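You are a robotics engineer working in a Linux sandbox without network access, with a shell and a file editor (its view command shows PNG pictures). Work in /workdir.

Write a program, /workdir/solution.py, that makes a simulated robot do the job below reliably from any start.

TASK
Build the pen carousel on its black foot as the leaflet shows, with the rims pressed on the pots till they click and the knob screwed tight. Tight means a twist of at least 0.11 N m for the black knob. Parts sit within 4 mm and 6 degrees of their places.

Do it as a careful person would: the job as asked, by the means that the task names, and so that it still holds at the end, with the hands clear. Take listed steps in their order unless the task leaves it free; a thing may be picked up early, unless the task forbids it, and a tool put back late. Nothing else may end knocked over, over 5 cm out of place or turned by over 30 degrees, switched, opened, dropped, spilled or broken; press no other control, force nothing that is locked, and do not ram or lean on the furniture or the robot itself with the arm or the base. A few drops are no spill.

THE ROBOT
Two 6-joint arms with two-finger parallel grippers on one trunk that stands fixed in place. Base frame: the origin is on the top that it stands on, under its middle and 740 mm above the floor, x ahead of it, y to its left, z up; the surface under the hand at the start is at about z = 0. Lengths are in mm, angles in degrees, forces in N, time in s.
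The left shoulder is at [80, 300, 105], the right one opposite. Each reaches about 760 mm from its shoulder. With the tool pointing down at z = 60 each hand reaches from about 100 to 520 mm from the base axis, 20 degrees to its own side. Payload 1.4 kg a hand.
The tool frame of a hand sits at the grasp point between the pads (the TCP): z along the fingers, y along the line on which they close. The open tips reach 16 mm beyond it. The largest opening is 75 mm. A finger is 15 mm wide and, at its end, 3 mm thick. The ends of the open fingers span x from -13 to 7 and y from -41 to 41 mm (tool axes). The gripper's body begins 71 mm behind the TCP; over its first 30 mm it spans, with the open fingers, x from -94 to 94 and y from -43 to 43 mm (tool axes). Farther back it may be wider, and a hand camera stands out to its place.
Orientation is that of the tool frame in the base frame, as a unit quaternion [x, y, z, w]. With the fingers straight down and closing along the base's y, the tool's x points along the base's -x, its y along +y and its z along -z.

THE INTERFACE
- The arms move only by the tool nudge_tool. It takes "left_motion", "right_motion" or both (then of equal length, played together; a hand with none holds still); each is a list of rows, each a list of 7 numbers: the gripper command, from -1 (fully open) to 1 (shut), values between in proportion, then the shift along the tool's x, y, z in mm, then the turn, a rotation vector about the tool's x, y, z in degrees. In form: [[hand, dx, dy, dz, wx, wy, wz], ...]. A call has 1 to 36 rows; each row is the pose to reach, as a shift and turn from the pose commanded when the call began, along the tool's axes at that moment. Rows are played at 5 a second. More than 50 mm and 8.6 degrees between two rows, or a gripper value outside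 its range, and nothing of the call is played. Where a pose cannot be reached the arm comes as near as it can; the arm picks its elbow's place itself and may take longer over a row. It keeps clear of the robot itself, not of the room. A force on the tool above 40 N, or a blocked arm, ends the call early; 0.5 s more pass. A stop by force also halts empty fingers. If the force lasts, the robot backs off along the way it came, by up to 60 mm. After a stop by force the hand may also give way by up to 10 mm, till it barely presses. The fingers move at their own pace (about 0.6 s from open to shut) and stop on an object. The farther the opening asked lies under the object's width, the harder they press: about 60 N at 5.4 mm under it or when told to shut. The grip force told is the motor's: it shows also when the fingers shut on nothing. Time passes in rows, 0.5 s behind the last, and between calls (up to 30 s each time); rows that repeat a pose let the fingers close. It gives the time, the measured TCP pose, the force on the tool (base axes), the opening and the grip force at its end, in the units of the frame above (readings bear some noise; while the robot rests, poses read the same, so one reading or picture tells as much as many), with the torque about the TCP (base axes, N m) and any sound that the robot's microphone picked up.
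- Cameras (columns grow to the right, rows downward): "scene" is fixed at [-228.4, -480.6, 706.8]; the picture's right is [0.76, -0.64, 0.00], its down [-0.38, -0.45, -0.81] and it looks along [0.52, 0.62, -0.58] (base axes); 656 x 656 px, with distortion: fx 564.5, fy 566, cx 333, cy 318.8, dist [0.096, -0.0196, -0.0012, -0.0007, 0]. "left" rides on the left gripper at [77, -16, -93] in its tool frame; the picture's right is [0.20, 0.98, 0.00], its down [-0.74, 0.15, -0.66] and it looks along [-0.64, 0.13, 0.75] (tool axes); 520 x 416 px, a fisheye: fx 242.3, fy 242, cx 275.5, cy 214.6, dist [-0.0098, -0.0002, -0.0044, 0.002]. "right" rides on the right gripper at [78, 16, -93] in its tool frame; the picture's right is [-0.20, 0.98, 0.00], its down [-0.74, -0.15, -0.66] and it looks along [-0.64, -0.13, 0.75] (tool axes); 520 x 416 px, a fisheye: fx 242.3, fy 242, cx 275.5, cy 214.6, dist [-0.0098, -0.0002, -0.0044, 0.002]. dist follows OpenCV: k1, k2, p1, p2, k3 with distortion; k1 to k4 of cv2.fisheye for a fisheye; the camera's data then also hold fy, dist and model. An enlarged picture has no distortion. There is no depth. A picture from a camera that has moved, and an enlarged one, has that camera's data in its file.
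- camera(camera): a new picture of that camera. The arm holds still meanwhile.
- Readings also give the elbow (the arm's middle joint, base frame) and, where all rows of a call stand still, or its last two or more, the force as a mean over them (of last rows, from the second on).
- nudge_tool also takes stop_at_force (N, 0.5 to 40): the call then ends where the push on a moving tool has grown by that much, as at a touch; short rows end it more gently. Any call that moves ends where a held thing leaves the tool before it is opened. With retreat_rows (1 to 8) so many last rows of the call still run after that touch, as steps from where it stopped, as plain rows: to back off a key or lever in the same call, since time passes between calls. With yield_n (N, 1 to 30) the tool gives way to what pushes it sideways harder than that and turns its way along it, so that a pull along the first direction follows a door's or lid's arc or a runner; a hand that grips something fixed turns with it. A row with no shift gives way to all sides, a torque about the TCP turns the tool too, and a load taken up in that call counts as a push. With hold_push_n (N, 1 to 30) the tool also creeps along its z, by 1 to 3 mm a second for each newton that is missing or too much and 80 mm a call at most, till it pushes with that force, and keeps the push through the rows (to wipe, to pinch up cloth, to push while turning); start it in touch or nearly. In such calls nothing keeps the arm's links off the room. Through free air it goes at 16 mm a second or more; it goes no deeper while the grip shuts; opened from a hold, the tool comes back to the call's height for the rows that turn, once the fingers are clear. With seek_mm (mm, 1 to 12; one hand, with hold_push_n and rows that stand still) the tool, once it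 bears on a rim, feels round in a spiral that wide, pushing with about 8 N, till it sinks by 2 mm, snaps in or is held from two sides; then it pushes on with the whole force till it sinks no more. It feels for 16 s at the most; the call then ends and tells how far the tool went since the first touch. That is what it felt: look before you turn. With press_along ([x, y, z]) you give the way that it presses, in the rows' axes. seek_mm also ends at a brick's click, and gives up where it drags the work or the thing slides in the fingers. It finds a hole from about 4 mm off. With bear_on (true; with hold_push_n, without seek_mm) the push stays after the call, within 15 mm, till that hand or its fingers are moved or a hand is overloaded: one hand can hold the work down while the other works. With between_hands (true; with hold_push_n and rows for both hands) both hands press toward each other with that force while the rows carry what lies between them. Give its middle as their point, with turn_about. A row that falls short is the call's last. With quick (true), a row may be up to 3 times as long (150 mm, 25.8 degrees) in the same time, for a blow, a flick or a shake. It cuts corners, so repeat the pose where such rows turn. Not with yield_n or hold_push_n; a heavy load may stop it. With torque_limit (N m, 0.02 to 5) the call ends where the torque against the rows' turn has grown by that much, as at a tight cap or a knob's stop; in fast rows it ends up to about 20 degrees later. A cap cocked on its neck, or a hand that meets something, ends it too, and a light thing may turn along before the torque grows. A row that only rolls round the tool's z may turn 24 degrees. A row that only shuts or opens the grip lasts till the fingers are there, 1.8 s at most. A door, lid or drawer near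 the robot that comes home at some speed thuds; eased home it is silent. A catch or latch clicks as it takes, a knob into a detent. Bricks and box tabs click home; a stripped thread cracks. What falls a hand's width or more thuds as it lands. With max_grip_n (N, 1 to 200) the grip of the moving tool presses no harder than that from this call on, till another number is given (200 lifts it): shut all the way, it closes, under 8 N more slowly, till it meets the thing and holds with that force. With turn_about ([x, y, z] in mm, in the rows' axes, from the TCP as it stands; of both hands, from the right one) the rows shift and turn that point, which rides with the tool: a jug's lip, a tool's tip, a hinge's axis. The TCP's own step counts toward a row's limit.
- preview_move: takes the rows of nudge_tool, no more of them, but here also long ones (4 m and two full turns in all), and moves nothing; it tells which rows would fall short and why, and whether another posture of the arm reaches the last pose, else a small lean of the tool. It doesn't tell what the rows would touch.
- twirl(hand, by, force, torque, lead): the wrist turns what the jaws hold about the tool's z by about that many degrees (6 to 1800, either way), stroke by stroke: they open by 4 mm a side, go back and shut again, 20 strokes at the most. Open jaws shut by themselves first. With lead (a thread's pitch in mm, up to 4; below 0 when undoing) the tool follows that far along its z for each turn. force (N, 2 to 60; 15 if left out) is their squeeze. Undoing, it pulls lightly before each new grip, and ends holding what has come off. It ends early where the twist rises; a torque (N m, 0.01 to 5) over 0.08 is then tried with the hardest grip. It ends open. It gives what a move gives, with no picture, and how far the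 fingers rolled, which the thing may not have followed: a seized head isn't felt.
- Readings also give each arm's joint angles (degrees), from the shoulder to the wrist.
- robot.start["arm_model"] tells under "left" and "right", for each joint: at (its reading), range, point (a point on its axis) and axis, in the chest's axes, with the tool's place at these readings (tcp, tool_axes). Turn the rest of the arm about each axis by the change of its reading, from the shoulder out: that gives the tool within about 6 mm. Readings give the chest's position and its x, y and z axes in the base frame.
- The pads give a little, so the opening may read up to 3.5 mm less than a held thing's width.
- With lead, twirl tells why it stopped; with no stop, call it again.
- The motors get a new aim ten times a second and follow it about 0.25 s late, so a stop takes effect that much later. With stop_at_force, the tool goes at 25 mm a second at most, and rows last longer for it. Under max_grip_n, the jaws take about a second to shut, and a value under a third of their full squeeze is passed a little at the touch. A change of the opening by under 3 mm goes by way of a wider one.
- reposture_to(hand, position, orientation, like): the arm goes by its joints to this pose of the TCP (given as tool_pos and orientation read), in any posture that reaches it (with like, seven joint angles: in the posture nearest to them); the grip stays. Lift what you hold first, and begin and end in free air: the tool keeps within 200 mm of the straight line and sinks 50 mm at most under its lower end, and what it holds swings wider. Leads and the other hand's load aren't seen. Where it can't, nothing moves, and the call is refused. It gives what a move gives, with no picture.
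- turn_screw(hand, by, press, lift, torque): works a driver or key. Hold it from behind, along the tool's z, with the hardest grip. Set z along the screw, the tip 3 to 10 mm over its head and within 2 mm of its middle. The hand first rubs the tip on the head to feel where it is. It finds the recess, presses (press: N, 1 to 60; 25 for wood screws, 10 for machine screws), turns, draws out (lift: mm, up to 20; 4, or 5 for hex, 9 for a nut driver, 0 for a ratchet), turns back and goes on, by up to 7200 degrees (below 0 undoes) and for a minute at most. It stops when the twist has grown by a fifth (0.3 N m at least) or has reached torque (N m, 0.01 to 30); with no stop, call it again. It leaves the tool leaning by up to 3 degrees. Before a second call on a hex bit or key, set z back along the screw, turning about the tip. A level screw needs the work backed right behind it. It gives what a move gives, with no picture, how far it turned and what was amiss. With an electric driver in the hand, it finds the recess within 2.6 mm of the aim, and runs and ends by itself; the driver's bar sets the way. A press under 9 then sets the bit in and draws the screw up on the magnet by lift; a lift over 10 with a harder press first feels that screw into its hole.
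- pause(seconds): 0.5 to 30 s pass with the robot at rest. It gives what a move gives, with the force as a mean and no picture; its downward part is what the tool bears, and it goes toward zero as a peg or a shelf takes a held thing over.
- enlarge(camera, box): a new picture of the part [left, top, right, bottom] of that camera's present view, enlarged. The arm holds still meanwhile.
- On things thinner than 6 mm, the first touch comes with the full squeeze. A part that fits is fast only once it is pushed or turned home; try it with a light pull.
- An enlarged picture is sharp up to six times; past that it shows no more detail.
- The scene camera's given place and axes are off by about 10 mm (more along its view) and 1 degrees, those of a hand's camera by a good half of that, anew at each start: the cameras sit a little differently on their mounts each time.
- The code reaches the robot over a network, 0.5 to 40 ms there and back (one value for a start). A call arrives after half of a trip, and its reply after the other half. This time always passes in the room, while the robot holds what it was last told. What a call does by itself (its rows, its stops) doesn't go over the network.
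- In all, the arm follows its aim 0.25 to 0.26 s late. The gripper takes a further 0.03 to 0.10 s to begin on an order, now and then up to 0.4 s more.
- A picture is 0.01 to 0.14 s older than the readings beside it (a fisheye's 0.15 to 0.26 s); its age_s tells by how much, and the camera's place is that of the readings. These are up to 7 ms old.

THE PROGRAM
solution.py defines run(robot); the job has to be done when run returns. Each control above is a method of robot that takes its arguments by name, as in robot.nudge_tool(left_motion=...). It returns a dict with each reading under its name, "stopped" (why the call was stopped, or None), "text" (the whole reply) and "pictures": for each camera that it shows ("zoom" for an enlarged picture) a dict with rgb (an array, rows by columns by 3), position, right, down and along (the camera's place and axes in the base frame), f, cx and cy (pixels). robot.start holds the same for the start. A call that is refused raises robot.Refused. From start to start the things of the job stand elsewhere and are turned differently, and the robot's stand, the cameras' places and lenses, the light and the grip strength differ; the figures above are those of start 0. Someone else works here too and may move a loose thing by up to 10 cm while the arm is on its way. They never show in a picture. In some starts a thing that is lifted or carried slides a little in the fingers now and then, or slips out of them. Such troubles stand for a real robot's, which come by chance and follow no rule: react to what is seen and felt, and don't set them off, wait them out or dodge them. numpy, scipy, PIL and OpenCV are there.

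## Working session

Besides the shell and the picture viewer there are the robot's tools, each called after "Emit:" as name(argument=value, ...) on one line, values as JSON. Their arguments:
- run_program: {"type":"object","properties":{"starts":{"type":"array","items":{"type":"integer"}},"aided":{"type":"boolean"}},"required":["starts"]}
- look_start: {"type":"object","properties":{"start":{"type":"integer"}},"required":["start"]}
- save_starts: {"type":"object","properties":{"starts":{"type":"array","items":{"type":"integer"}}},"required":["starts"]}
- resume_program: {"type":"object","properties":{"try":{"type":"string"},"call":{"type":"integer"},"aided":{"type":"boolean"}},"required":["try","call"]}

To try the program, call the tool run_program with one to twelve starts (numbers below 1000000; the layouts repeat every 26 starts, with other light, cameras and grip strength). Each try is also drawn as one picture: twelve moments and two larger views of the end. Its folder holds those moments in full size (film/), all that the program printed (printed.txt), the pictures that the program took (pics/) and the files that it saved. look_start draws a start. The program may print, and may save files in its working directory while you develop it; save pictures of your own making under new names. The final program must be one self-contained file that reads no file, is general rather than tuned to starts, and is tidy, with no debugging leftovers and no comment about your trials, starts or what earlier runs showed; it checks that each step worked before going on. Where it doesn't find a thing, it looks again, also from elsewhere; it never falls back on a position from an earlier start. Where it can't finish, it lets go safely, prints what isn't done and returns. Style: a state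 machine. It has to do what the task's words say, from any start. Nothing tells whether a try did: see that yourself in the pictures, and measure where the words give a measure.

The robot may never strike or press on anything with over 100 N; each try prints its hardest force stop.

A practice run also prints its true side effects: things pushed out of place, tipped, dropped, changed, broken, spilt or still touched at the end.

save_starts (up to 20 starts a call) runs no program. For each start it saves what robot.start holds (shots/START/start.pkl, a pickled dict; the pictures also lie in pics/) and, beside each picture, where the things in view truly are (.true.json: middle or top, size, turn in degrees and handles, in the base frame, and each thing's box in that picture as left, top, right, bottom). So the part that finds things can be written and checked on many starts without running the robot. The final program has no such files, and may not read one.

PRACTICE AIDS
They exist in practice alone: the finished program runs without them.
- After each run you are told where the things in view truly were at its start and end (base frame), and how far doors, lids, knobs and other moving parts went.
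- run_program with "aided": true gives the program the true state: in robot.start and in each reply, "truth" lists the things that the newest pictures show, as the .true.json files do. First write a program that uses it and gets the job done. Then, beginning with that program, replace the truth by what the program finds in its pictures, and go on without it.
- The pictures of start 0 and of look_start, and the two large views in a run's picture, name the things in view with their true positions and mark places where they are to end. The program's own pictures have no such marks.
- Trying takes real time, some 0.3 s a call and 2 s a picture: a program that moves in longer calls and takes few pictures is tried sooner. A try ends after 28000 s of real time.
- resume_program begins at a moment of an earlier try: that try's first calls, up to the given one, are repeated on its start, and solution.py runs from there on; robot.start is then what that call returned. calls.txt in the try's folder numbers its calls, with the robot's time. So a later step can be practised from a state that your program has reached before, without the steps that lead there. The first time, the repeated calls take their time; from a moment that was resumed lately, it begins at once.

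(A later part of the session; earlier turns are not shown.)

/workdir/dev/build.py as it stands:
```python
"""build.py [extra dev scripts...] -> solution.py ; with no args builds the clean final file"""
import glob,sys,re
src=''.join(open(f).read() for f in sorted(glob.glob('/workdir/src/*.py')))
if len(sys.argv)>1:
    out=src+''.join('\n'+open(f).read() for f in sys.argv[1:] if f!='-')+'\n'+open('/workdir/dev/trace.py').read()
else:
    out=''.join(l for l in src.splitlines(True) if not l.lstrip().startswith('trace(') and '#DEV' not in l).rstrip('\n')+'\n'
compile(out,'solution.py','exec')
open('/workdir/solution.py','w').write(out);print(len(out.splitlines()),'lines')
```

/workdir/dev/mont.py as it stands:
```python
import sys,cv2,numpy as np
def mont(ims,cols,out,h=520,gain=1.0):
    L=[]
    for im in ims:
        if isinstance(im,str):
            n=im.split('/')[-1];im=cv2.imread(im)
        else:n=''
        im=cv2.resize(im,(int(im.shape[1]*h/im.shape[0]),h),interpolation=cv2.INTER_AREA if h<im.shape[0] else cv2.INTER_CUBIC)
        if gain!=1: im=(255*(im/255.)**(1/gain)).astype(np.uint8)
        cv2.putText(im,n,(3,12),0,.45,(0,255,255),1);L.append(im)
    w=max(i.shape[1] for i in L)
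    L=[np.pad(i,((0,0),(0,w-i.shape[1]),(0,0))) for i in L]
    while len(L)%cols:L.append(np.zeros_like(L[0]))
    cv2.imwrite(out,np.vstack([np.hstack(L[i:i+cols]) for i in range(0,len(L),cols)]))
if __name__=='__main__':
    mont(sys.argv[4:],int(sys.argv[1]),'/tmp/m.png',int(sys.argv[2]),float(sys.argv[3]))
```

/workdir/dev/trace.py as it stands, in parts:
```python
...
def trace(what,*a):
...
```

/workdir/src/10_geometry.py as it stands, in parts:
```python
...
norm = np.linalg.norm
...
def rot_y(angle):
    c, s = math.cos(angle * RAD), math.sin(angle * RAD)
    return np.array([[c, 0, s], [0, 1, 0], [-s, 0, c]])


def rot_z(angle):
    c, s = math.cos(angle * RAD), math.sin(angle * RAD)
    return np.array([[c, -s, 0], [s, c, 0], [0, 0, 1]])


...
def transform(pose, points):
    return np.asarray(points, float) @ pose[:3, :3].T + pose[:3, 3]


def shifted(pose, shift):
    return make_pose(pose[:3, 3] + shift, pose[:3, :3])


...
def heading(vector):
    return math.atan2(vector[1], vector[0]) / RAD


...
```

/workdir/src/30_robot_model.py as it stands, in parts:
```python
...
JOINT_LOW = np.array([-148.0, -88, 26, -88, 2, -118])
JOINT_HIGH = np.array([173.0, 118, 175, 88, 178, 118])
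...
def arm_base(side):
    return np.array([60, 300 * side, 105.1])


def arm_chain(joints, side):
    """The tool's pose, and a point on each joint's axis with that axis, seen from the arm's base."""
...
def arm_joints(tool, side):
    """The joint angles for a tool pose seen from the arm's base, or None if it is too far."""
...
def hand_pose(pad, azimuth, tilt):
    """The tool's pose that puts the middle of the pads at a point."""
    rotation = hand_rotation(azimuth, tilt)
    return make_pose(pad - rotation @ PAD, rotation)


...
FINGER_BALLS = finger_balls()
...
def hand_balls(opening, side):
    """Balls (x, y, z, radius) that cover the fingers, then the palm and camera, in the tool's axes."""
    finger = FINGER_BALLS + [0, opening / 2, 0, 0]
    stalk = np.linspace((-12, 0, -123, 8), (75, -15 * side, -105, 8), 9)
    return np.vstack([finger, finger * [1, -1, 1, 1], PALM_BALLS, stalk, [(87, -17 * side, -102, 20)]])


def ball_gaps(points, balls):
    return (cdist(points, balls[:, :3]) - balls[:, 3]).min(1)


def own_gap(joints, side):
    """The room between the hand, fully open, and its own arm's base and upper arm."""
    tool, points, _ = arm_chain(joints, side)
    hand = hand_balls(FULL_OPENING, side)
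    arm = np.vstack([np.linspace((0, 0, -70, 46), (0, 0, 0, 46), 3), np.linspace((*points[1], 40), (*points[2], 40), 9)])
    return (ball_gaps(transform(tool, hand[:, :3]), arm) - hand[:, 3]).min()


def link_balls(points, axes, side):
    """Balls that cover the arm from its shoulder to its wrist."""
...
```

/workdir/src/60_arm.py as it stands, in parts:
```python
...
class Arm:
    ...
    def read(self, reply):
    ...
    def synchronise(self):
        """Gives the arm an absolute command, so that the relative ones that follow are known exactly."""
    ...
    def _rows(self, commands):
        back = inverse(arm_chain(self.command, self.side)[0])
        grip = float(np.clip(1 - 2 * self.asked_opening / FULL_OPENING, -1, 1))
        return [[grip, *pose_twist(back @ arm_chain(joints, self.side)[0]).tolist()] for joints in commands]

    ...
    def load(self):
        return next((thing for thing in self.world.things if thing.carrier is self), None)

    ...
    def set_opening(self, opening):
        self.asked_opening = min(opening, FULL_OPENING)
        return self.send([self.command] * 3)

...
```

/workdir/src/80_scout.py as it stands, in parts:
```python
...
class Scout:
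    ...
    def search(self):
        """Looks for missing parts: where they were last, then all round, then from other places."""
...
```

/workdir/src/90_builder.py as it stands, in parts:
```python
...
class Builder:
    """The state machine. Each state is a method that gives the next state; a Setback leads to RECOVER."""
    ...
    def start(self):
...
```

Emit:
run_program(starts=[8], aided=true)

```text
start 8: the program ran to its end; ended at 26 s after 908 calls; force stops 0; side effects: none; picture: runs/019_start8/film.png
truly, at the start (base frame, mm): blue bearing ring middle [112.0, 221.0, 6.0], turned -2.0 degrees; wooden turntable middle [386.0, 328.0, 19.0], turned -170.0 degrees; long silver sleeve middle [122.0, 145.0, 31.0], turned 10.0 degrees; red clip dish middle [427.0, 148.0, 8.0], turned -95.0 degrees; brass collar middle [214.0, 245.0, 13.0], turned 33.0 degrees; small pen pot middle [154.0, -88.0, 43.0], turned 30.0 degrees; small pen pot middle [544.0, -144.0, 43.0], turned -137.0 degrees; small pen pot middle [467.0, -7.0, 43.0], turned -94.0 degrees; black knob middle [439.0, 79.0, 13.0], turned -33.0 degrees; black pot rim middle [130.0, 47.0, 6.0], turned -75.0 degrees; black pot rim middle [337.0, -13.0, 6.0], turned 63.0 degrees; black pot rim middle [377.0, -106.0, 6.0], turned 72.0 degrees; yellow foam core middle [365.0, -290.0, 7.0], turned -90.0 degrees; white sole plate middle [445.0, -290.0, 9.0], turned -90.0 degrees; grey felt pad middle [380.0, -182.0, 7.0], turned -90.0 degrees; eraser shell middle [285.0, -290.0, 10.0], turned -90.0 degrees
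truly, at the end (base frame, mm): blue bearing ring middle [112.0, 221.0, 6.0], turned -2.0 degrees; wooden turntable middle [386.0, 328.0, 19.0], turned -170.0 degrees; long silver sleeve middle [122.0, 145.0, 31.0], turned 10.0 degrees; red clip dish middle [427.0, 148.0, 8.0], turned -95.0 degrees; brass collar middle [214.0, 245.0, 13.0], turned 33.0 degrees; small pen pot middle [154.0, -88.0, 43.0], turned 30.0 degrees; small pen pot middle [544.0, -144.0, 43.0], turned -137.0 degrees; small pen pot middle [467.0, -7.0, 43.0], turned -94.0 degrees; black knob middle [439.0, 79.0, 13.0], turned -33.0 degrees; black pot rim middle [130.0, 47.0, 6.0], turned -75.0 degrees; black pot rim middle [337.0, -13.0, 6.0], turned 63.0 degrees; black pot rim middle [377.0, -106.0, 6.0], turned 72.0 degrees; round magnet middle [210.0, -275.0, 6.0], turned 90.0 degrees; round magnet middle [210.0, -330.0, 6.0], turned 90.0 degrees; eraser shell middle [285.0, -290.0, 10.0], turned -90.0 degrees; round magnet middle [210.0, -220.0, 6.0], turned 90.0 degrees
   fingers left (0.96, array([ 4.12, -5.  , -2.66, -0.06,  0.47,  0.44]))
   fingers right (0.98, array([ 12.19,  -6.8 , -13.65,   0.14,   0.1 ,   0.47]))
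real 203 cpu 6 calls 908 t 9.8
```

```bash
cd /workdir && cat > /tmp/k.py <<'EOF'
import pickle,re,collections
out,_=pickle.load(open('runs/019_start8/probe.pkl','rb'))
C=collections.Counter()
for s,J,r in out:
    m=re.search(r'row (\d+): ([^;]*)',r);C[s,m and m[2][:60]]+=1
print(C);print([r[:420] for s,J,r in out if 'body' in r][0]);print([r[:200] for s,J,r in out if 'row ' not in r][:1])
EOF
python3 /tmp/k.py
```

```text
Counter({(-1, "the arm would meet the robot's body"): 357, (1, "the arm would meet the robot's body"): 201, (-1, None): 129, (-1, 'the arm would meet the other arm'): 103, (1, None): 85, (-1, 'joint 4 at its end (1 is at the shoulder)'): 11, (1, 'joint 4 at its end (1 is at the shoulder)'): 6, (1, 'the arm would meet the other arm'): 5, (-1, 'joint 4, 6 at its end (1 is at the shoulder)'): 2, (-1, 'joint 6 at its end (1 is at the shoulder)'): 1})
right hand would fall short: row 31, 32, 33, 34, 35 (row 31: the arm would meet the robot's body; short by 8.0 mm and 0.0 degrees; no clear posture reaches the last pose from here; it does with the tool turned by [-25.0, -9.0, -14.0] degrees about the base axes)
[]
```

```bash
cd /workdir && cat > dev/body.py <<'EOF'
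exec(open('/workdir/dev/lib.py').read())
import re
out,JJ=pickle.load(open('/workdir/runs/019_start8/probe.pkl','rb'))
R=[]
for s,J,r in out:
    m=re.search(r'row (\d+): ([^;]*)',r)
    if m and 'joint' in m[2]:continue
    k=int(m[1])-1 if m else len(J)
    if k<5:continue
    def feat(j):
        T,pts,ax=arm_chain(j,s);b=arm_base(s);H=hand_balls(75,s);h=np.c_[transform(T,H[:,:3])+b,H[:,3]];l=link_balls(pts+b,ax,s)[4:];F={}
        for nm,c in(('mast',(0,0,28,2000)),('mfoot',(0,0,52,80)),('obase',(60,-300*s,48,130))):
            for q,B in(('h',h),('l',l)):
                g=np.hypot(np.maximum(norm(B[:,:2]-c[:2],axis=1)-c[2],0),np.maximum(B[:,2]-c[3],0))-B[:,3];F[nm+q]=(g.min(),B[g.argmin()],g.argmin())
        F['own']=(own_gap(j,s),h[0],0)
        _,p2,a2=arm_chain(JJ[s>0],-s);O=link_balls(p2+arm_base(-s),a2,-s);B=np.vstack([h,l]);g=ball_gaps(B[:,:3],O)-B[:,3];F['oarm']=(g.min(),B[g.argmin()],g.argmin())
        return F
    j=(J[k-1]+J[min(k,len(J)-1)])/2;F=feat(j);n=min(F,key=lambda n:F[n][0]);R.append((s,m and m[2][-4:],n,*F[n],j))
if __name__=='__main__':
  for key in sorted({(r[0],str(r[1]),r[2]) for r in R}):
    g=[r[3] for r in R if (r[0],str(r[1]),r[2])==key];print(key,len(g),np.percentile(g,[0,10,50,90,100]).round())
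  for r in sorted([r for r in R if r[1]=='body' and r[2]=='obaseh'],key=lambda r:r[4][2])[::5]:print(round(r[3]),r[4].round(),r[5],end=' | ')
EOF
python3 dev/body.py
```

```text
(-1, ' arm', 'mastl') 19 [-33. -21.   6.  78.  86.]
(-1, ' arm', 'oarm') 29 [-12.  -5.   5.  57.  78.]
(-1, ' arm', 'obaseh') 10 [-2.  2. 10. 55. 72.]
(-1, 'None', 'masth') 14 [-20. -19.  -6.  19.  43.]
(-1, 'None', 'mastl') 101 [-36. -23.  -2.  35.  63.]
(-1, 'None', 'mfooth') 7 [-20. -12.   2.  43.  52.]
(-1, 'None', 'oarm') 4 [24. 26. 38. 53. 56.]
(-1, 'None', 'obaseh') 3 [33. 34. 38. 41. 42.]
(-1, 'body', 'masth') 148 [-31. -21. -15.  -9.  -0.]
(-1, 'body', 'mastl') 134 [-40. -38. -32.  -8.  36.]
(-1, 'body', 'mfooth') 21 [-20. -11.  -4.  -0.   5.]
(-1, 'body', 'oarm') 4 [ 3. 10. 26. 38. 43.]
(-1, 'body', 'obaseh') 7 [-1.  3. 26. 33. 35.]
(-1, 'body', 'own') 4 [-5. -3.  5. 30. 39.]
(1, 'None', 'masth') 8 [-22. -22.  -2.  36.  48.]
(1, 'None', 'mastl') 11 [-6. -6. 19. 34. 36.]
(1, 'None', 'mfooth') 3 [35. 36. 39. 50. 53.]
(1, 'None', 'own') 63 [-10.   5.  29.  45.  95.]
(1, 'body', 'masth') 55 [-28. -20. -14.  -8.  -5.]
(1, 'body', 'mastl') 47 [-40. -38. -34. -15.  36.]
(1, 'body', 'mfooth') 7 [-12.  -9.  27.  38.  41.]
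(1, 'body', 'own') 70 [-17.  -9.   5.  26.  45.]
21 [ 79. 222. 128.  12.] 77 | 35 [ 93. 216. 144.  10.] 29 | 
```

```bash
cd /workdir && cat > /tmp/k.py <<'EOF'
__name__='x'
exec(open('/workdir/dev/body.py').read())
for r in sorted([r for r in R if r[1]=='body' and (r[2] in('own','obaseh','oarm') or r[3]>8)],key=lambda r:r[3])[::2]:
    s,j=r[0],r[-1];T,pts,ax=arm_chain(j,s);H=hand_balls(75,s);h=np.c_[transform(T,H[:,:3])+arm_base(s),H[:,3]];o=[]
    for by in(300,-300):
        g=np.hypot(norm(h[:,:2]-[60,by],axis=1),np.maximum(h[:,2]-105,0))-h[:,3];i=g.argmin();o.append((round(g[i]),by*s//300,H[i,:3].astype(int),(h[i,:3]-[60,by,0]).astype(int)))
    print(s,r[2],round(r[3]),*min(o,key=lambda x:x[0]),'j1',round(j[1]))
EOF
python3 /tmp/k.py | sed -E 's/  */ /g; s/\[ /[/g'
```

```text
1 own -17 82 1 [2 40 -4] [25 80 109] j1 -37
1 own -15 81 1 [4 -39 14] [33 -75 114] j1 -41
1 own -14 62 1 [87 -17 -102] [11 30 180] j1 -54
1 own -11 52 1 [87 -17 -102] [18 -2 174] j1 -50
1 own -8 61 1 [87 -17 -102] [3 46 171] j1 -54
1 own -8 54 1 [87 -17 -102] [-5 -7 178] j1 -54
1 own -6 52 1 [87 -17 -102] [26 -3 171] j1 -49
1 own -4 49 1 [87 -17 -102] [34 -19 161] j1 -48
1 own -4 51 1 [87 -17 -102] [58 -24 136] j1 -51
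1 own -3 64 1 [87 -17 -102] [0 -47 174] j1 -25
1 own -3 66 1 [4 39 14] [40 -54 98] j1 -31
1 own -3 50 1 [87 -17 -102] [56 -25 137] j1 -47
1 own -2 61 1 [87 -17 -102] [66 6 152] j1 -9
1 own -1 54 1 [87 -17 -102] [69 -26 95] j1 -48
1 own 0 55 1 [3 -40 3] [32 -47 108] j1 -24
1 own 1 60 1 [87 -17 -102] [57 -56 107] j1 -25
1 own 2 61 1 [-14 47 -42] [56 -34 128] j1 -34
1 own 3 62 1 [3 -40 3] [57 -26 116] j1 -34
1 own 4 61 1 [-59 -47 -42] [52 -32 140] j1 -38
1 own 5 61 1 [3 40 3] [59 -17 119] j1 -45
1 own 5 64 1 [-11 45 -31] [58 32 130] j1 -37
1 own 6 65 1 [4 -39 14] [61 -27 78] j1 -28
1 own 7 63 1 [-1 45 -31] [68 0 120] j1 -48
1 own 8 67 1 [4 -39 14] [-16 -64 120] j1 -41
1 own 8 67 1 [4 -39 14] [60 32 103] j1 -23
1 own 9 66 1 [-1 45 -31] [57 46 112] j1 -41
1 own 9 68 1 [-1 45 -31] [70 -22 116] j1 -19
1 own 10 69 1 [-18 -49 -54] [7 -76 129] j1 -34
1 own 10 69 1 [-5 -49 -54] [72 32 99] j1 -35
1 own 12 71 1 [-3 -47 -42] [74 30 86] j1 -21
1 own 12 71 1 [-5 -49 -54] [19 -75 130] j1 -34
1 own 13 73 1 [-3 47 -42] [80 10 120] j1 -32
-1 mastl 16 84 -1 [-72 -49 -54] [-17 -89 133] j1 42
1 own 16 74 1 [-5 49 -54] [57 -60 124] j1 -26
-1 mastl 18 82 -1 [-85 -49 -54] [-12 -80 151] j1 31
-1 mastl 20 88 -1 [-18 49 -54] [17 -94 129] j1 46
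-1 obaseh 21 72 -1 [-85 -49 -54] [18 -78 127] j1 31
-1 mastl 25 87 -1 [-85 -49 -54] [-17 -96 110] j1 39
-1 obaseh 26 79 -1 [-59 47 -42] [34 -73 141] j1 26
-1 oarm 26 78 -1 [-45 49 -54] [58 -65 119] j1 40
1 mfooth 27 98 1 [87 -17 -102] [-93 -71 103] j1 -30
-1 obaseh 29 83 -1 [-85 49 -54] [37 -76 145] j1 33
1 mfooth 30 99 1 [-5 -49 -54] [18 -109 94] j1 -24
1 own 32 91 1 [-5 49 -54] [7 -102 111] j1 -28
-1 mastl 35 101 -1 [-59 -47 -42] [8 -105 139] j1 23
1 mastl 36 100 1 [-5 49 -54] [19 -109 81] j1 -29
1 own 38 97 1 [-5 -49 -54] [18 -107 98] j1 -26
-1 own 39 90 1 [87 17 -102] [14 109 65] j1 -42
1 mfooth 41 105 1 [-5 49 -54] [12 -115 85] j1 -21
1 own 45 100 1 [-5 -49 -54] [37 -104 76] j1 -21
```

```bash
cd /workdir && cat > /tmp/k.py <<'EOF'
__name__='x'
exec(open('/workdir/dev/body.py').read())
from scipy.optimize import least_squares
S=[]
for r in R:
    if r[1]=='body' and (r[2] in('own','obaseh','oarm') or r[3]>8) or r[1] is None and r[2] in('own','obaseh'):
        s,j=r[0],r[-1];T=shifted(arm_chain(j,s)[0],arm_base(s));by=300*np.sign(T[1,3]);S.append((shifted(T,[-60,-by,0]),s,r[1] is not None))
def gaps(p):
    R0,top,x,y,z,rr,rc,rf=p;o=[]
    for T,s,hit in S:
        H=hand_balls(75,s).copy();H[-1,3]+=rc;H[:2*len(FINGER_BALLS),3]+=rf*0
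        H=np.vstack([H,np.linspace((x,-y,z,rr),(x,y,z,rr),9)]);h=transform(T,H[:,:3]);g=(np.hypot(norm(h[:,:2],axis=1),np.maximum(h[:,2]-top,0))-H[:,3]).min()-R0
        o.append(g if hit else min(g,0))
    return np.array(o)
for p0 in([60,105,-20,60,-75,30,-5,0],[60,105,0,30,-75,50,-5,0],[60,105,-44,70,-75,30,-5,0],[60,105,-44,20,-75,70,-5,0]):
    r=least_squares(gaps,p0,loss='soft_l1',f_scale=3,diff_step=1e-3);print(r.x,round(r.cost),np.percentile(gaps(r.x),[0,5,50,95,100]))
EOF
python3 /tmp/k.py | sed -E 's/  */ /g; s/\[ /[/g'
```

```text
[71.11 94.83 -2.69 95.24 -78.12 -5.27 -9.19 0. ] 1770 [-25.06 -8.6 0. 17.94 33.64]
[72.03 95.76 0.01 109.39 -84.82 -16.36 -10.66 0. ] 1769 [-22.22 -9.31 0. 17.89 32.36]
[71.41 95.46 -4.2 99.82 -77.94 -8.96 -9.85 0. ] 1765 [-24.08 -9.09 0. 18.12 33.09]
[69.69 95.81 -108.97 -20.67 -220.04 172.27 -8.69 0. ] 1853 [-39.66 -13.41 0. 13.84 34.68]
```

```bash
cd /workdir && python3 - <<'EOF' | sed -E 's/  */ /g; s/\[ /[/g'
s=open('/tmp/k.py').read().split('def gaps')[0]
exec(s)
HS=[(transform(T,hand_balls(75,s)[:,:3]),hand_balls(75,s)[:,3],hit) for T,s,hit in S]
nf=2*len(FINGER_BALLS);zf=hand_balls(75,1)[:nf,2]
def gaps(p,box):
    R0,top,X,Y,Z,Rr,rc,rt,rb=p;o=[]
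    for h,r,hit in HS:
        r=r.copy();r[-1]+=rc;r[:nf]+=np.interp(zf,(-54,16),(rb,rt))
        g1=np.hypot(norm(h[:,:2],axis=1),np.maximum(h[:,2]-top,0))-R0
        g2=norm(np.maximum(np.c_[abs(h[:,:2]),h[:,2]]-[X*box,Y,Z],0),axis=1)-Rr
        g=(np.minimum(g1,g2)-r).min();o.append(g if hit else min(g,0))
    return np.array(o)
for box,p0 in((0,[60,105,0,65,60,45,-5,0,0]),(1,[60,105,36,100,60,25,-5,0,0]),(0,[60,105,0,65,30,65,-5,0,20]),(1,[60,105,36,100,60,5,-5,0,20])):
    r=least_squares(gaps,np.array(p0)+.1,loss='cauchy',f_scale=4,args=(box,));print(r.x,round(r.cost),np.percentile(gaps(r.x,box),[0,5,25,50,75,95,100]))
EOF
```

```text
[0.86 98.73 0.1 73.1 14.27 -12.96 57.18 64.44 66.76] 624 [-12.56 -6.87 -0.84 0. 1.01 9.4 19.63]
[79.68 98.17 -1145.42 592.73 116.43 -69.42 -28.5 -15.74 -5.36] 1350 [-21.67 -9.3 -0.49 0. 4.46 25.26 30.95]
[74.93 101.25 0.1 67.4 8.62 68.44 -18.77 -9.98 -9.07] 648 [-19.32 -6.18 -0.94 0. 1.11 9.09 19.06]
[51.51 102.83 48.21 118.58 62.57 -18.71 3.32 17.08 10.02] 435 [-12.73 -4.77 -0.05 0. 0.16 8.7 18.99]
```

```bash
cd /workdir && cat > dev/x5.py <<'EOF'
def run(robot):
    b=Builder(robot);b.start();w=b.world;rng=np.random.default_rng(2);out=[]
    for op in(75,36):
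      for a in w.arms:a.set_opening(op);a.synchronise()
      n=len(out)
      while len(out)<n+300:
        a=w.arms[int(rng.random()<.5)]
        end=np.r_[70,rng.uniform(190,330),rng.uniform(10,75)];az=heading(end+[50,0,0]-a.base)+180+rng.uniform(-125,125);tilt=rng.uniform(-25,50)
        d=rot_z(rng.choice([0,0,-45,-80]))@rot_y(-rng.choice([0,0,0,60]))@[1,0,0]
        poses=[hand_pose(end+d*s,az,tilt) for s in np.linspace(120,0,31)];J=[]
        for p in poses:
            j=arm_joints(shifted(p,-a.base),a.side)
            if j is None or (j<JOINT_LOW+2).any() or (j>JOINT_HIGH-2).any():
                if J:break
                continue
            J.append(j)
        if len(J)<16:continue
        J=list(np.linspace(a.command,J[0],3)[1:-1])+J
        try:r=robot.preview_move(**{a.name+'_motion':a._rows(J)})['text']
        except robot.Refused as e:r='REF '+str(e)
        out.append((a.side,np.array(J),r,op))
    pickle.dump((out,[a.joints for a in w.arms]),open('probe.pkl','wb'))
EOF
python3 dev/build.py dev/x5.py
```

```text
2233 lines
```

Emit:
run_program(starts=[8], aided=true)

```text
start 8: the program ran to its end; ended at 28 s after 614 calls; force stops 0; side effects: none; picture: runs/020_start8/film.png
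truly, at the start (base frame, mm): blue bearing ring middle [112.0, 221.0, 6.0], turned -2.0 degrees; wooden turntable middle [386.0, 328.0, 19.0], turned -170.0 degrees; long silver sleeve middle [122.0, 145.0, 31.0], turned 10.0 degrees; red clip dish middle [427.0, 148.0, 8.0], turned -95.0 degrees; brass collar middle [214.0, 245.0, 13.0], turned 33.0 degrees; small pen pot middle [154.0, -88.0, 43.0], turned 30.0 degrees; small pen pot middle [544.0, -144.0, 43.0], turned -137.0 degrees; small pen pot middle [467.0, -7.0, 43.0], turned -94.0 degrees; black knob middle [439.0, 79.0, 13.0], turned -33.0 degrees; black pot rim middle [130.0, 47.0, 6.0], turned -75.0 degrees; black pot rim middle [337.0, -13.0, 6.0], turned 63.0 degrees; black pot rim middle [377.0, -106.0, 6.0], turned 72.0 degrees; yellow foam core middle [365.0, -290.0, 7.0], turned -90.0 degrees; white sole plate middle [445.0, -290.0, 9.0], turned -90.0 degrees; grey felt pad middle [380.0, -182.0, 7.0], turned -90.0 degrees; eraser shell middle [285.0, -290.0, 10.0], turned -90.0 degrees
truly, at the end (base frame, mm): blue bearing ring middle [112.0, 221.0, 6.0], turned -2.0 degrees; wooden turntable middle [386.0, 328.0, 19.0], turned -170.0 degrees; long silver sleeve middle [122.0, 145.0, 31.0], turned 10.0 degrees; red clip dish middle [427.0, 148.0, 8.0], turned -95.0 degrees; brass collar middle [214.0, 245.0, 13.0], turned 33.0 degrees; small pen pot middle [154.0, -88.0, 43.0], turned 30.0 degrees; small pen pot middle [544.0, -144.0, 43.0], turned -137.0 degrees; small pen pot middle [467.0, -7.0, 43.0], turned -94.0 degrees; black knob middle [439.0, 79.0, 13.0], turned -33.0 degrees; black pot rim middle [130.0, 47.0, 6.0], turned -75.0 degrees; black pot rim middle [337.0, -13.0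, 6.0], turned 63.0 degrees; black pot rim middle [377.0, -106.0, 6.0], turned 72.0 degrees; round magnet middle [210.0, -275.0, 6.0], turned 90.0 degrees; round magnet middle [210.0, -330.0, 6.0], turned 90.0 degrees; eraser shell middle [285.0, -290.0, 10.0], turned -90.0 degrees; round magnet middle [210.0, -220.0, 6.0], turned 90.0 degrees
   fingers left (0.97, array([ 4.12, -5.  , -2.67, -0.06,  0.46,  0.44]))
   fingers right (0.99, array([ 12.24,  -6.73, -13.74,   0.11,   0.13,   0.5 ]))
real 215 cpu 4 calls 614 t 22.0
```

```bash
cd /workdir && cat > dev/body2.py <<'EOF'
exec(open('/workdir/dev/lib.py').read())
import re,collections
from scipy.optimize import least_squares
out,JJ=pickle.load(open('/workdir/runs/020_start8/probe.pkl','rb'));out+=[(*o,75) for o in pickle.load(open('/workdir/runs/019_start8/probe.pkl','rb'))[0]]
S=[];C=collections.Counter();OA=[]
for s,J,r,op in out:
    m=re.search(r'row (\d+): ([^;]*)',r);C[s,m and m[2][-8:]]+=1
    if not m or int(m[1])<6:continue
    k=int(m[1])-1;j=(J[k-1]+J[k])/2;T=shifted(arm_chain(j,s)[0],arm_base(s)-[60,300,0])
    if 'other arm' in m[2]:OA.append((s,j,op))
    if 'body' not in m[2]:continue
    h=transform(T,hand_balls(75,s)[:,:3]);_,pts,ax=arm_chain(j,s);l=link_balls(pts+arm_base(s),ax,s)
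    if norm(h[:,:2]+[60,300],axis=1).min()<70 or (norm(l[:,:2],axis=1)-l[:,3]).min()<25:continue
    S.append((T,s,op,pts+arm_base(s)-[60,300,0],j))
nf=2*len(FINGER_BALLS);zf=hand_balls(75,1)[:nf,2]
def gaps(p,full,which=False):
    R0,top,X,Y,Z,rc,rt,rb,Ru,x0=p;o=[]
    for T,s,op,pts,j in S:
        H=hand_balls(75 if full else op,s);h=transform(T,H[:,:3]);r=H[:,3].copy();r[-1]+=rc;r[:nf]+=np.interp(zf,(-54,16),(rb,rt))
        g1=np.hypot(norm(h[:,:2]-(pts[1][:2] if s>0 else [20,0])*np.array(x0),axis=1),np.maximum(h[:,2]-top,0))-R0
        g2=norm(np.maximum(np.c_[abs(h[:,:2]),h[:,2]]-[X,Y,Z],0),axis=1)
        g3=cdist(h,np.linspace(pts[1],pts[2],15)[2:]).min(1)-Ru if s>0 else g1+99
        g=[(x-r).min() for x in(g1,g2,g3)];o.append((np.argmin(g),min(g),op) if which else min(g))
    return np.array(o)
if __name__=='__main__':
  print(C,len(S))
  for full in(1,0):
    r=least_squares(gaps,[55,103,30,100,45,0,15,8,40,.1],loss='soft_l1',f_scale=3,args=(full,),max_nfev=40);W=gaps(r.x,full,True);print(r.x,round(r.cost))
    for k in range(3):
        for op in(75,36):
            g=W[(W[:,0]==k)&(W[:,2]==op),1];print('  ',k,op,len(g),len(g) and np.percentile(g,[0,5,25,50,75,95,100]).round())
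EOF
python3 dev/body2.py | sed -E 's/  */ /g; s/\[ /[/g'
```

```text
Counter({(1, "t's body"): 639, (-1, "t's body"): 431, (-1, 'ther arm'): 165, (-1, None): 135, (1, None): 91, (-1, 'houlder)'): 28, (1, 'houlder)'): 6, (1, 'ther arm'): 5}) 433
[22.33 162.85 97.72 1327.52 65.58 -22.39 -1.27 -12.82 45.24 1.71] 1218
 0 75 39 [-24. -8. -3. 4. 8. 13. 15.]
 0 36 30 [-9. -8. -4. -2. -0. 4. 4.]
 1 75 196 [-10. -0. -0. -0. -0. 2. 21.]
 1 36 148 [-14. -8. -0. -0. -0. -0. 0.]
 2 75 13 [-4. -3. -1. 0. 2. 6. 9.]
 2 36 7 [-5. -4. -3. -1. 0. 1. 2.]
[41.83 110.94 46.83 115.95 58.5 -6.41 -2.51 -2.68 32.71 1.32] 4834
 0 75 102 [-20. -7. -3. 1. 4. 6. 12.]
 0 36 95 [-16. -6. -2. -1. 2. 6. 11.]
 1 75 127 [-6. -5. -1. -0. 1. 3. 318.]
 1 36 76 [-7. -5. -3. -1. 0. 2. 3.]
 2 75 19 [-4. -4. -3. -1. 3. 6. 9.]
 2 36 14 [-5. -4. -3. -0. 5. 9. 10.]
```

```bash
cd /workdir && cat > dev/sb.sh <<'EOF'
#!/bin/bash
# sb.sh run start regex before kinds [max] : what led to a setback
grep -v -P "(?<!$5) seen \d" /workdir/runs/$1_start$2/trace.txt | sed -E 's/  */ /g; s/\[ /[/g; s/ t=[0-9]+//; s/([0-9]\.[0-9]{2})[0-9]+/\1/g' | grep -m${6:-1} -B$4 -E "$3" | cut -c1-130
EOF
chmod +x dev/sb.sh; dev/sb.sh 018 1 "pot hasn't" 22 NONE; echo; dev/sb.sh 018 1 "collar hasn't" 22 collar; echo; dev/sb.sh 018 4 "meets some" 18 NONE
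```

```text
 settle 1 [1.13 1.16 -1.87] 0.4
 #85 settled [1.13 1.16 -1.87]
#85 STATE GRIP
 settle 0 [0.35 1.82 -0.92] 0.4
 settle 1 [0.42 0.82 -0.65] 0.2
 #88 settled [0.42 0.82 -0.65]
 #88 pad [-0.52 -0.53 76.65]
#90 STATE CARRY
 truth pot 161 85 75 tilt 1 yaw 41 z 32 118 err 2.4 0.9 0.7 lean 0.5 
 #91 travel left [-32.28 351.51 137.02 17.28 20.36 -0.13] [26, 20]
#93 STATE LINE_UP
 truth pot 354 111 101 tilt 0 yaw 86 z 58 143 err 3.9 1.1 0.4 lean 0.1 
 truth turntable 300 120 47 tilt 0 yaw 141 z 28 66 err 2.5 1.3 0.2 lean 0.0 
 settle 0 [-1.01 0.29 -6.72] 0.3
 settle 1 [-0.66 0.11 1.45] 0.3
 #98 settled [-0.66 0.11 1.45]
 truth pot 354 111 93 tilt 0 yaw 86 z 50 135 err 3.4 1.2 0.5 lean 0.1 
 truth turntable 300 120 47 tilt 0 yaw 141 z 28 66 err 2.6 1.2 0.1 lean 0.1 
#102 STATE INSERT
 #103 down 1 [-0.79 -0.51 -0.41] [-0.9 -0.3 0.5]
 #105 off [12.41 -1.46 -4.45] 2.19
 truth pot 354 111 77 tilt 0 yaw 86 z 35 120 err 13.7 -0.7 -3.8 lean 2.2 
Setback: the pot hasn't gone in

 #352 pad [-0.33 -0.45 21.91]
#354 STATE CARRY
 [355] left+ collar seen 0.68 sup 0.97 col 0.99 sur 0.0 tw [0.1 -0.1 0.3 -0.3 -0.4 0. ] 
 truth collar 246 -23 42 tilt 1 yaw -125 z 29 55 err 0.9 0.6 0.8 lean 0.4 
 #355 travel left [-36.2 300.77 204.32 6.2 24.46 0.13] [13, 19, 4]
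#358 STATE LINE_UP
 [359] left+ collar seen 0.68 sup 0.92 col 0.98 sur 0.2 tw [0.1 0. -0.2 1.2 1.2 -0. ] 
 [361] right+ collar seen 0.41 sup 1.00 col 1.00 sur 0.3 tw [0.1 -0.1 -0.3 -0.1 -0.1 0. ] 
 truth collar 300 119 193 tilt 1 yaw -110 z 180 206 err 2.6 3.1 1.7 lean 2.1 
 truth foot 300 120 84 tilt 0 yaw -90 z 0 168 err 2.4 2.4 0.6 lean 0.2 
 settle 0 [0.28 0.23 -7.09] 2.1
 settle 1 [0.56 -0.17 1.22] 0.1
 #362 settled [0.56 -0.17 1.22]
 [363] left+ collar seen 0.68 sup 0.92 col 0.97 sur 0.0 tw [-0. 0. 0.1 0. 0. -0. ] 
 [365] right+ collar seen 0.41 sup 0.93 col 1.00 sur 0.3 tw [-0. 0. -0.2 -0.1 -0.1 0. ] 
 truth collar 300 120 185 tilt 1 yaw -110 z 172 198 err 1.8 2.5 1.2 lean 0.1 
 truth foot 300 120 84 tilt 0 yaw -90 z 0 168 err 2.4 2.4 0.6 lean 0.2 
#365 STATE INSERT
 #366 down 18.0 [0.73 0.16 0.1 ] [0.9 -0.9 0.3]
 [367] left+ collar seen 0.68 sup 0.72 col 1.00 sur 6.9 tw [-0.4 0.2 -0.8 4. 6. 0. ] 
 #368 off [-1.44 0.1 -0.47] 7.24
 truth collar 300 120 163 tilt 1 yaw -110 z 149 176 err 2.6 2.1 0.0 lean 7.2 
Setback: the collar hasn't gone in

 truth foot 509 297 84 tilt 0 yaw -135 z 0 168 err -2.6 14.3 0.2 lean 0.1 
 settle 0 [-2.02 -0.48 1.19] 0.1
 settle 1 [0.01 0.25 1.9 ] 0.5
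 settle 2 [0.72 0.12 3.2 ] 0.4
 settle 3 [0.35 -0.16 2.08] 0.3
 #750 settled [-1.38 -0.05 -1.89]
 truth blue ring 511 297 180 tilt 1 yaw 127 z 174 186 err -2.5 15.2 2.5 lean 0.5 
 truth foot 509 297 84 tilt 0 yaw -135 z 0 168 err -2.7 14.4 0.3 lean 0.1 
 settle 0 [-2.15 -0.93 -2.27] 0.5
 settle 1 [1.23 -0.18 2.31] 0.4
 settle 2 [1.22 -0.27 2.33] 0.4
 settle 3 [-1.47 0.11 -2.76] 0.5
 #757 settled [0.21 0.1 0.2 ]
 truth blue ring 509 296 177 tilt 0 yaw 126 z 171 184 err -3.1 15.1 3.0 lean 0.1 
 truth foot 509 297 84 tilt 0 yaw -135 z 0 168 err -2.8 14.6 0.3 lean 0.1 
#760 STATE INSERT
 #761 down again 134.0 [-0.07 0.56 -8.64] [-0.3 0.5 1.1]
 #762 down 134.0 [-0.12 -0.49 -8.58] [-0.5 0.7 0.7]
Setback: the blue ring meets something on its way down
```

```bash
cd /workdir && grep -E "^ *\[(91|94|99|104)\]" runs/018_start1/trace.txt | sed -E 's/  */ /g'; dev/sb.sh 018 10 "no free way" 6 NONE; echo; dev/sb.sh 018 10 "come to rest" 26 NONE | grep -v turntable; echo; dev/sb.sh 018 10 "meets some" 12 NONE; python3 dev/ov.py 018_start1 3 420 99:pot 104:pot 367:collar
```

```text
 [91] left+ pot seen 0.91 sup 0.82 col 0.87 sur 0.1 tw [ 0.3 0.1 0.1 -0. -0. -0. ] 
 [94] left+ pot seen 0.81 sup 0.73 col 0.85 sur 0.0 tw [-0.1 -0.1 -0.2 0. 0.1 0.1] 
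 [99] left+ pot seen 0.81 sup 0.84 col 0.85 sur 0.0 tw [ 0.1 -0.1 0.1 -0. -0.1 -0. ] 
 [104] left+ pot seen 0.63 sup 0.62 col 0.91 sur 21.3 tw [ 7. -9.2 -4.8 -0.8 -2.1 0.1] 
 #44 forecast sleeve inf False
 #44 PLAN sleeve [685.13 337.29] -> [361.16 130.64 0. ] left 45 165 150 0 0.0 0.7
 #44 travel right [18.32 175. 245. 0. 35. -0. ] [7]
#45 STATE APPROACH
 #45 travel left [3.41 596.24 125. -18.41 45. -0. ] [41, 9]
 #50 travel left [3.61 621.72 87.79 -18.61 45. -0. ] None
Setback: the left arm has no free way

 settle 0 [-0.09 -2.45 -7.36] 1.5
 settle 1 [-0.44 -2.2 1.49] 0.2
 settle 2 [-0.32 -0.94 1.03] 0.2
 settle 3 [-0.32 -1.04 1.06] 0.2
 #174 settled [-0.36 -1.41 0.8 ]
 truth pot 525 350 92 tilt 2 yaw 102 z 48 136 err 5.7 10.5 1.4 lean 0.3 
 settle 0 [-0.29 -1.01 1.34] 0.3
 settle 1 [-0.42 -1.35 1.28] 0.3
 settle 2 [0.82 -0.69 1.34] 0.5
 settle 3 [0.83 0.63 1.38] 0.6
 #181 settled [-2.92 -0.87 0.36]
 truth pot 528 350 93 tilt 3 yaw 102 z 49 138 err 5.3 10.4 1.6 lean 0.6 
 settle 0 [-3.45 -0.9 0.2 ] 0.6
 settle 1 [3.24 0.39 2.78] 0.6
 settle 2 [-2.89 0.72 -0.64] 0.4
 settle 3 [1.93 1.36 0.95] 0.5
 #188 settled [-2.34 -0.8 -0.16]
 truth pot 527 350 94 tilt 2 yaw 102 z 50 137 err 5.5 10.2 0.6 lean 0.4 
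 settle 0 [-2.44 -1.04 0.29] 0.4
 settle 1 [-0.17 -1.07 0.9 ] 0.3
 settle 2 [-0.49 -1.6 0.67] 0.4
 settle 3 [0.8 -0.83 0.86] 0.4
 #195 settled [0.67 -0.74 0.68]
Setback: the pot doesn't come to rest over its place

 truth rim 529 349 137 tilt 3 yaw -124 z 129 144 err 5.0 8.3 0.5 lean 3.2 
 truth pot 528 349 77 tilt 0 yaw 100 z 34 119 err 5.0 8.3 -0.1 lean 0.6 
 settle 0 [-0.46 0.34 -6.12] 3.2
 settle 1 [-1.35 -1.33 -0.62] 0.2
 settle 2 [1.49 0.04 0.57] 0.8
 settle 3 [-0.17 0.37 0.05] 0.5
 #302 settled [-0.17 0.37 0.05]
 truth rim 529 348 130 tilt 0 yaw -124 z 124 137 err 5.1 9.1 1.2 lean 0.6 
 truth pot 528 349 77 tilt 0 yaw 100 z 34 119 err 5.0 8.3 -0.0 lean 0.6 
#305 STATE INSERT
 #306 down again 2.0 [-2.44 -1.74 -5.12] [1.4 0. 0.3]
 #307 down 2.0 [-2.58 -2.65 -5.3 ] [2.2 0. 1.4]
Setback: the rim meets something on its way down
```

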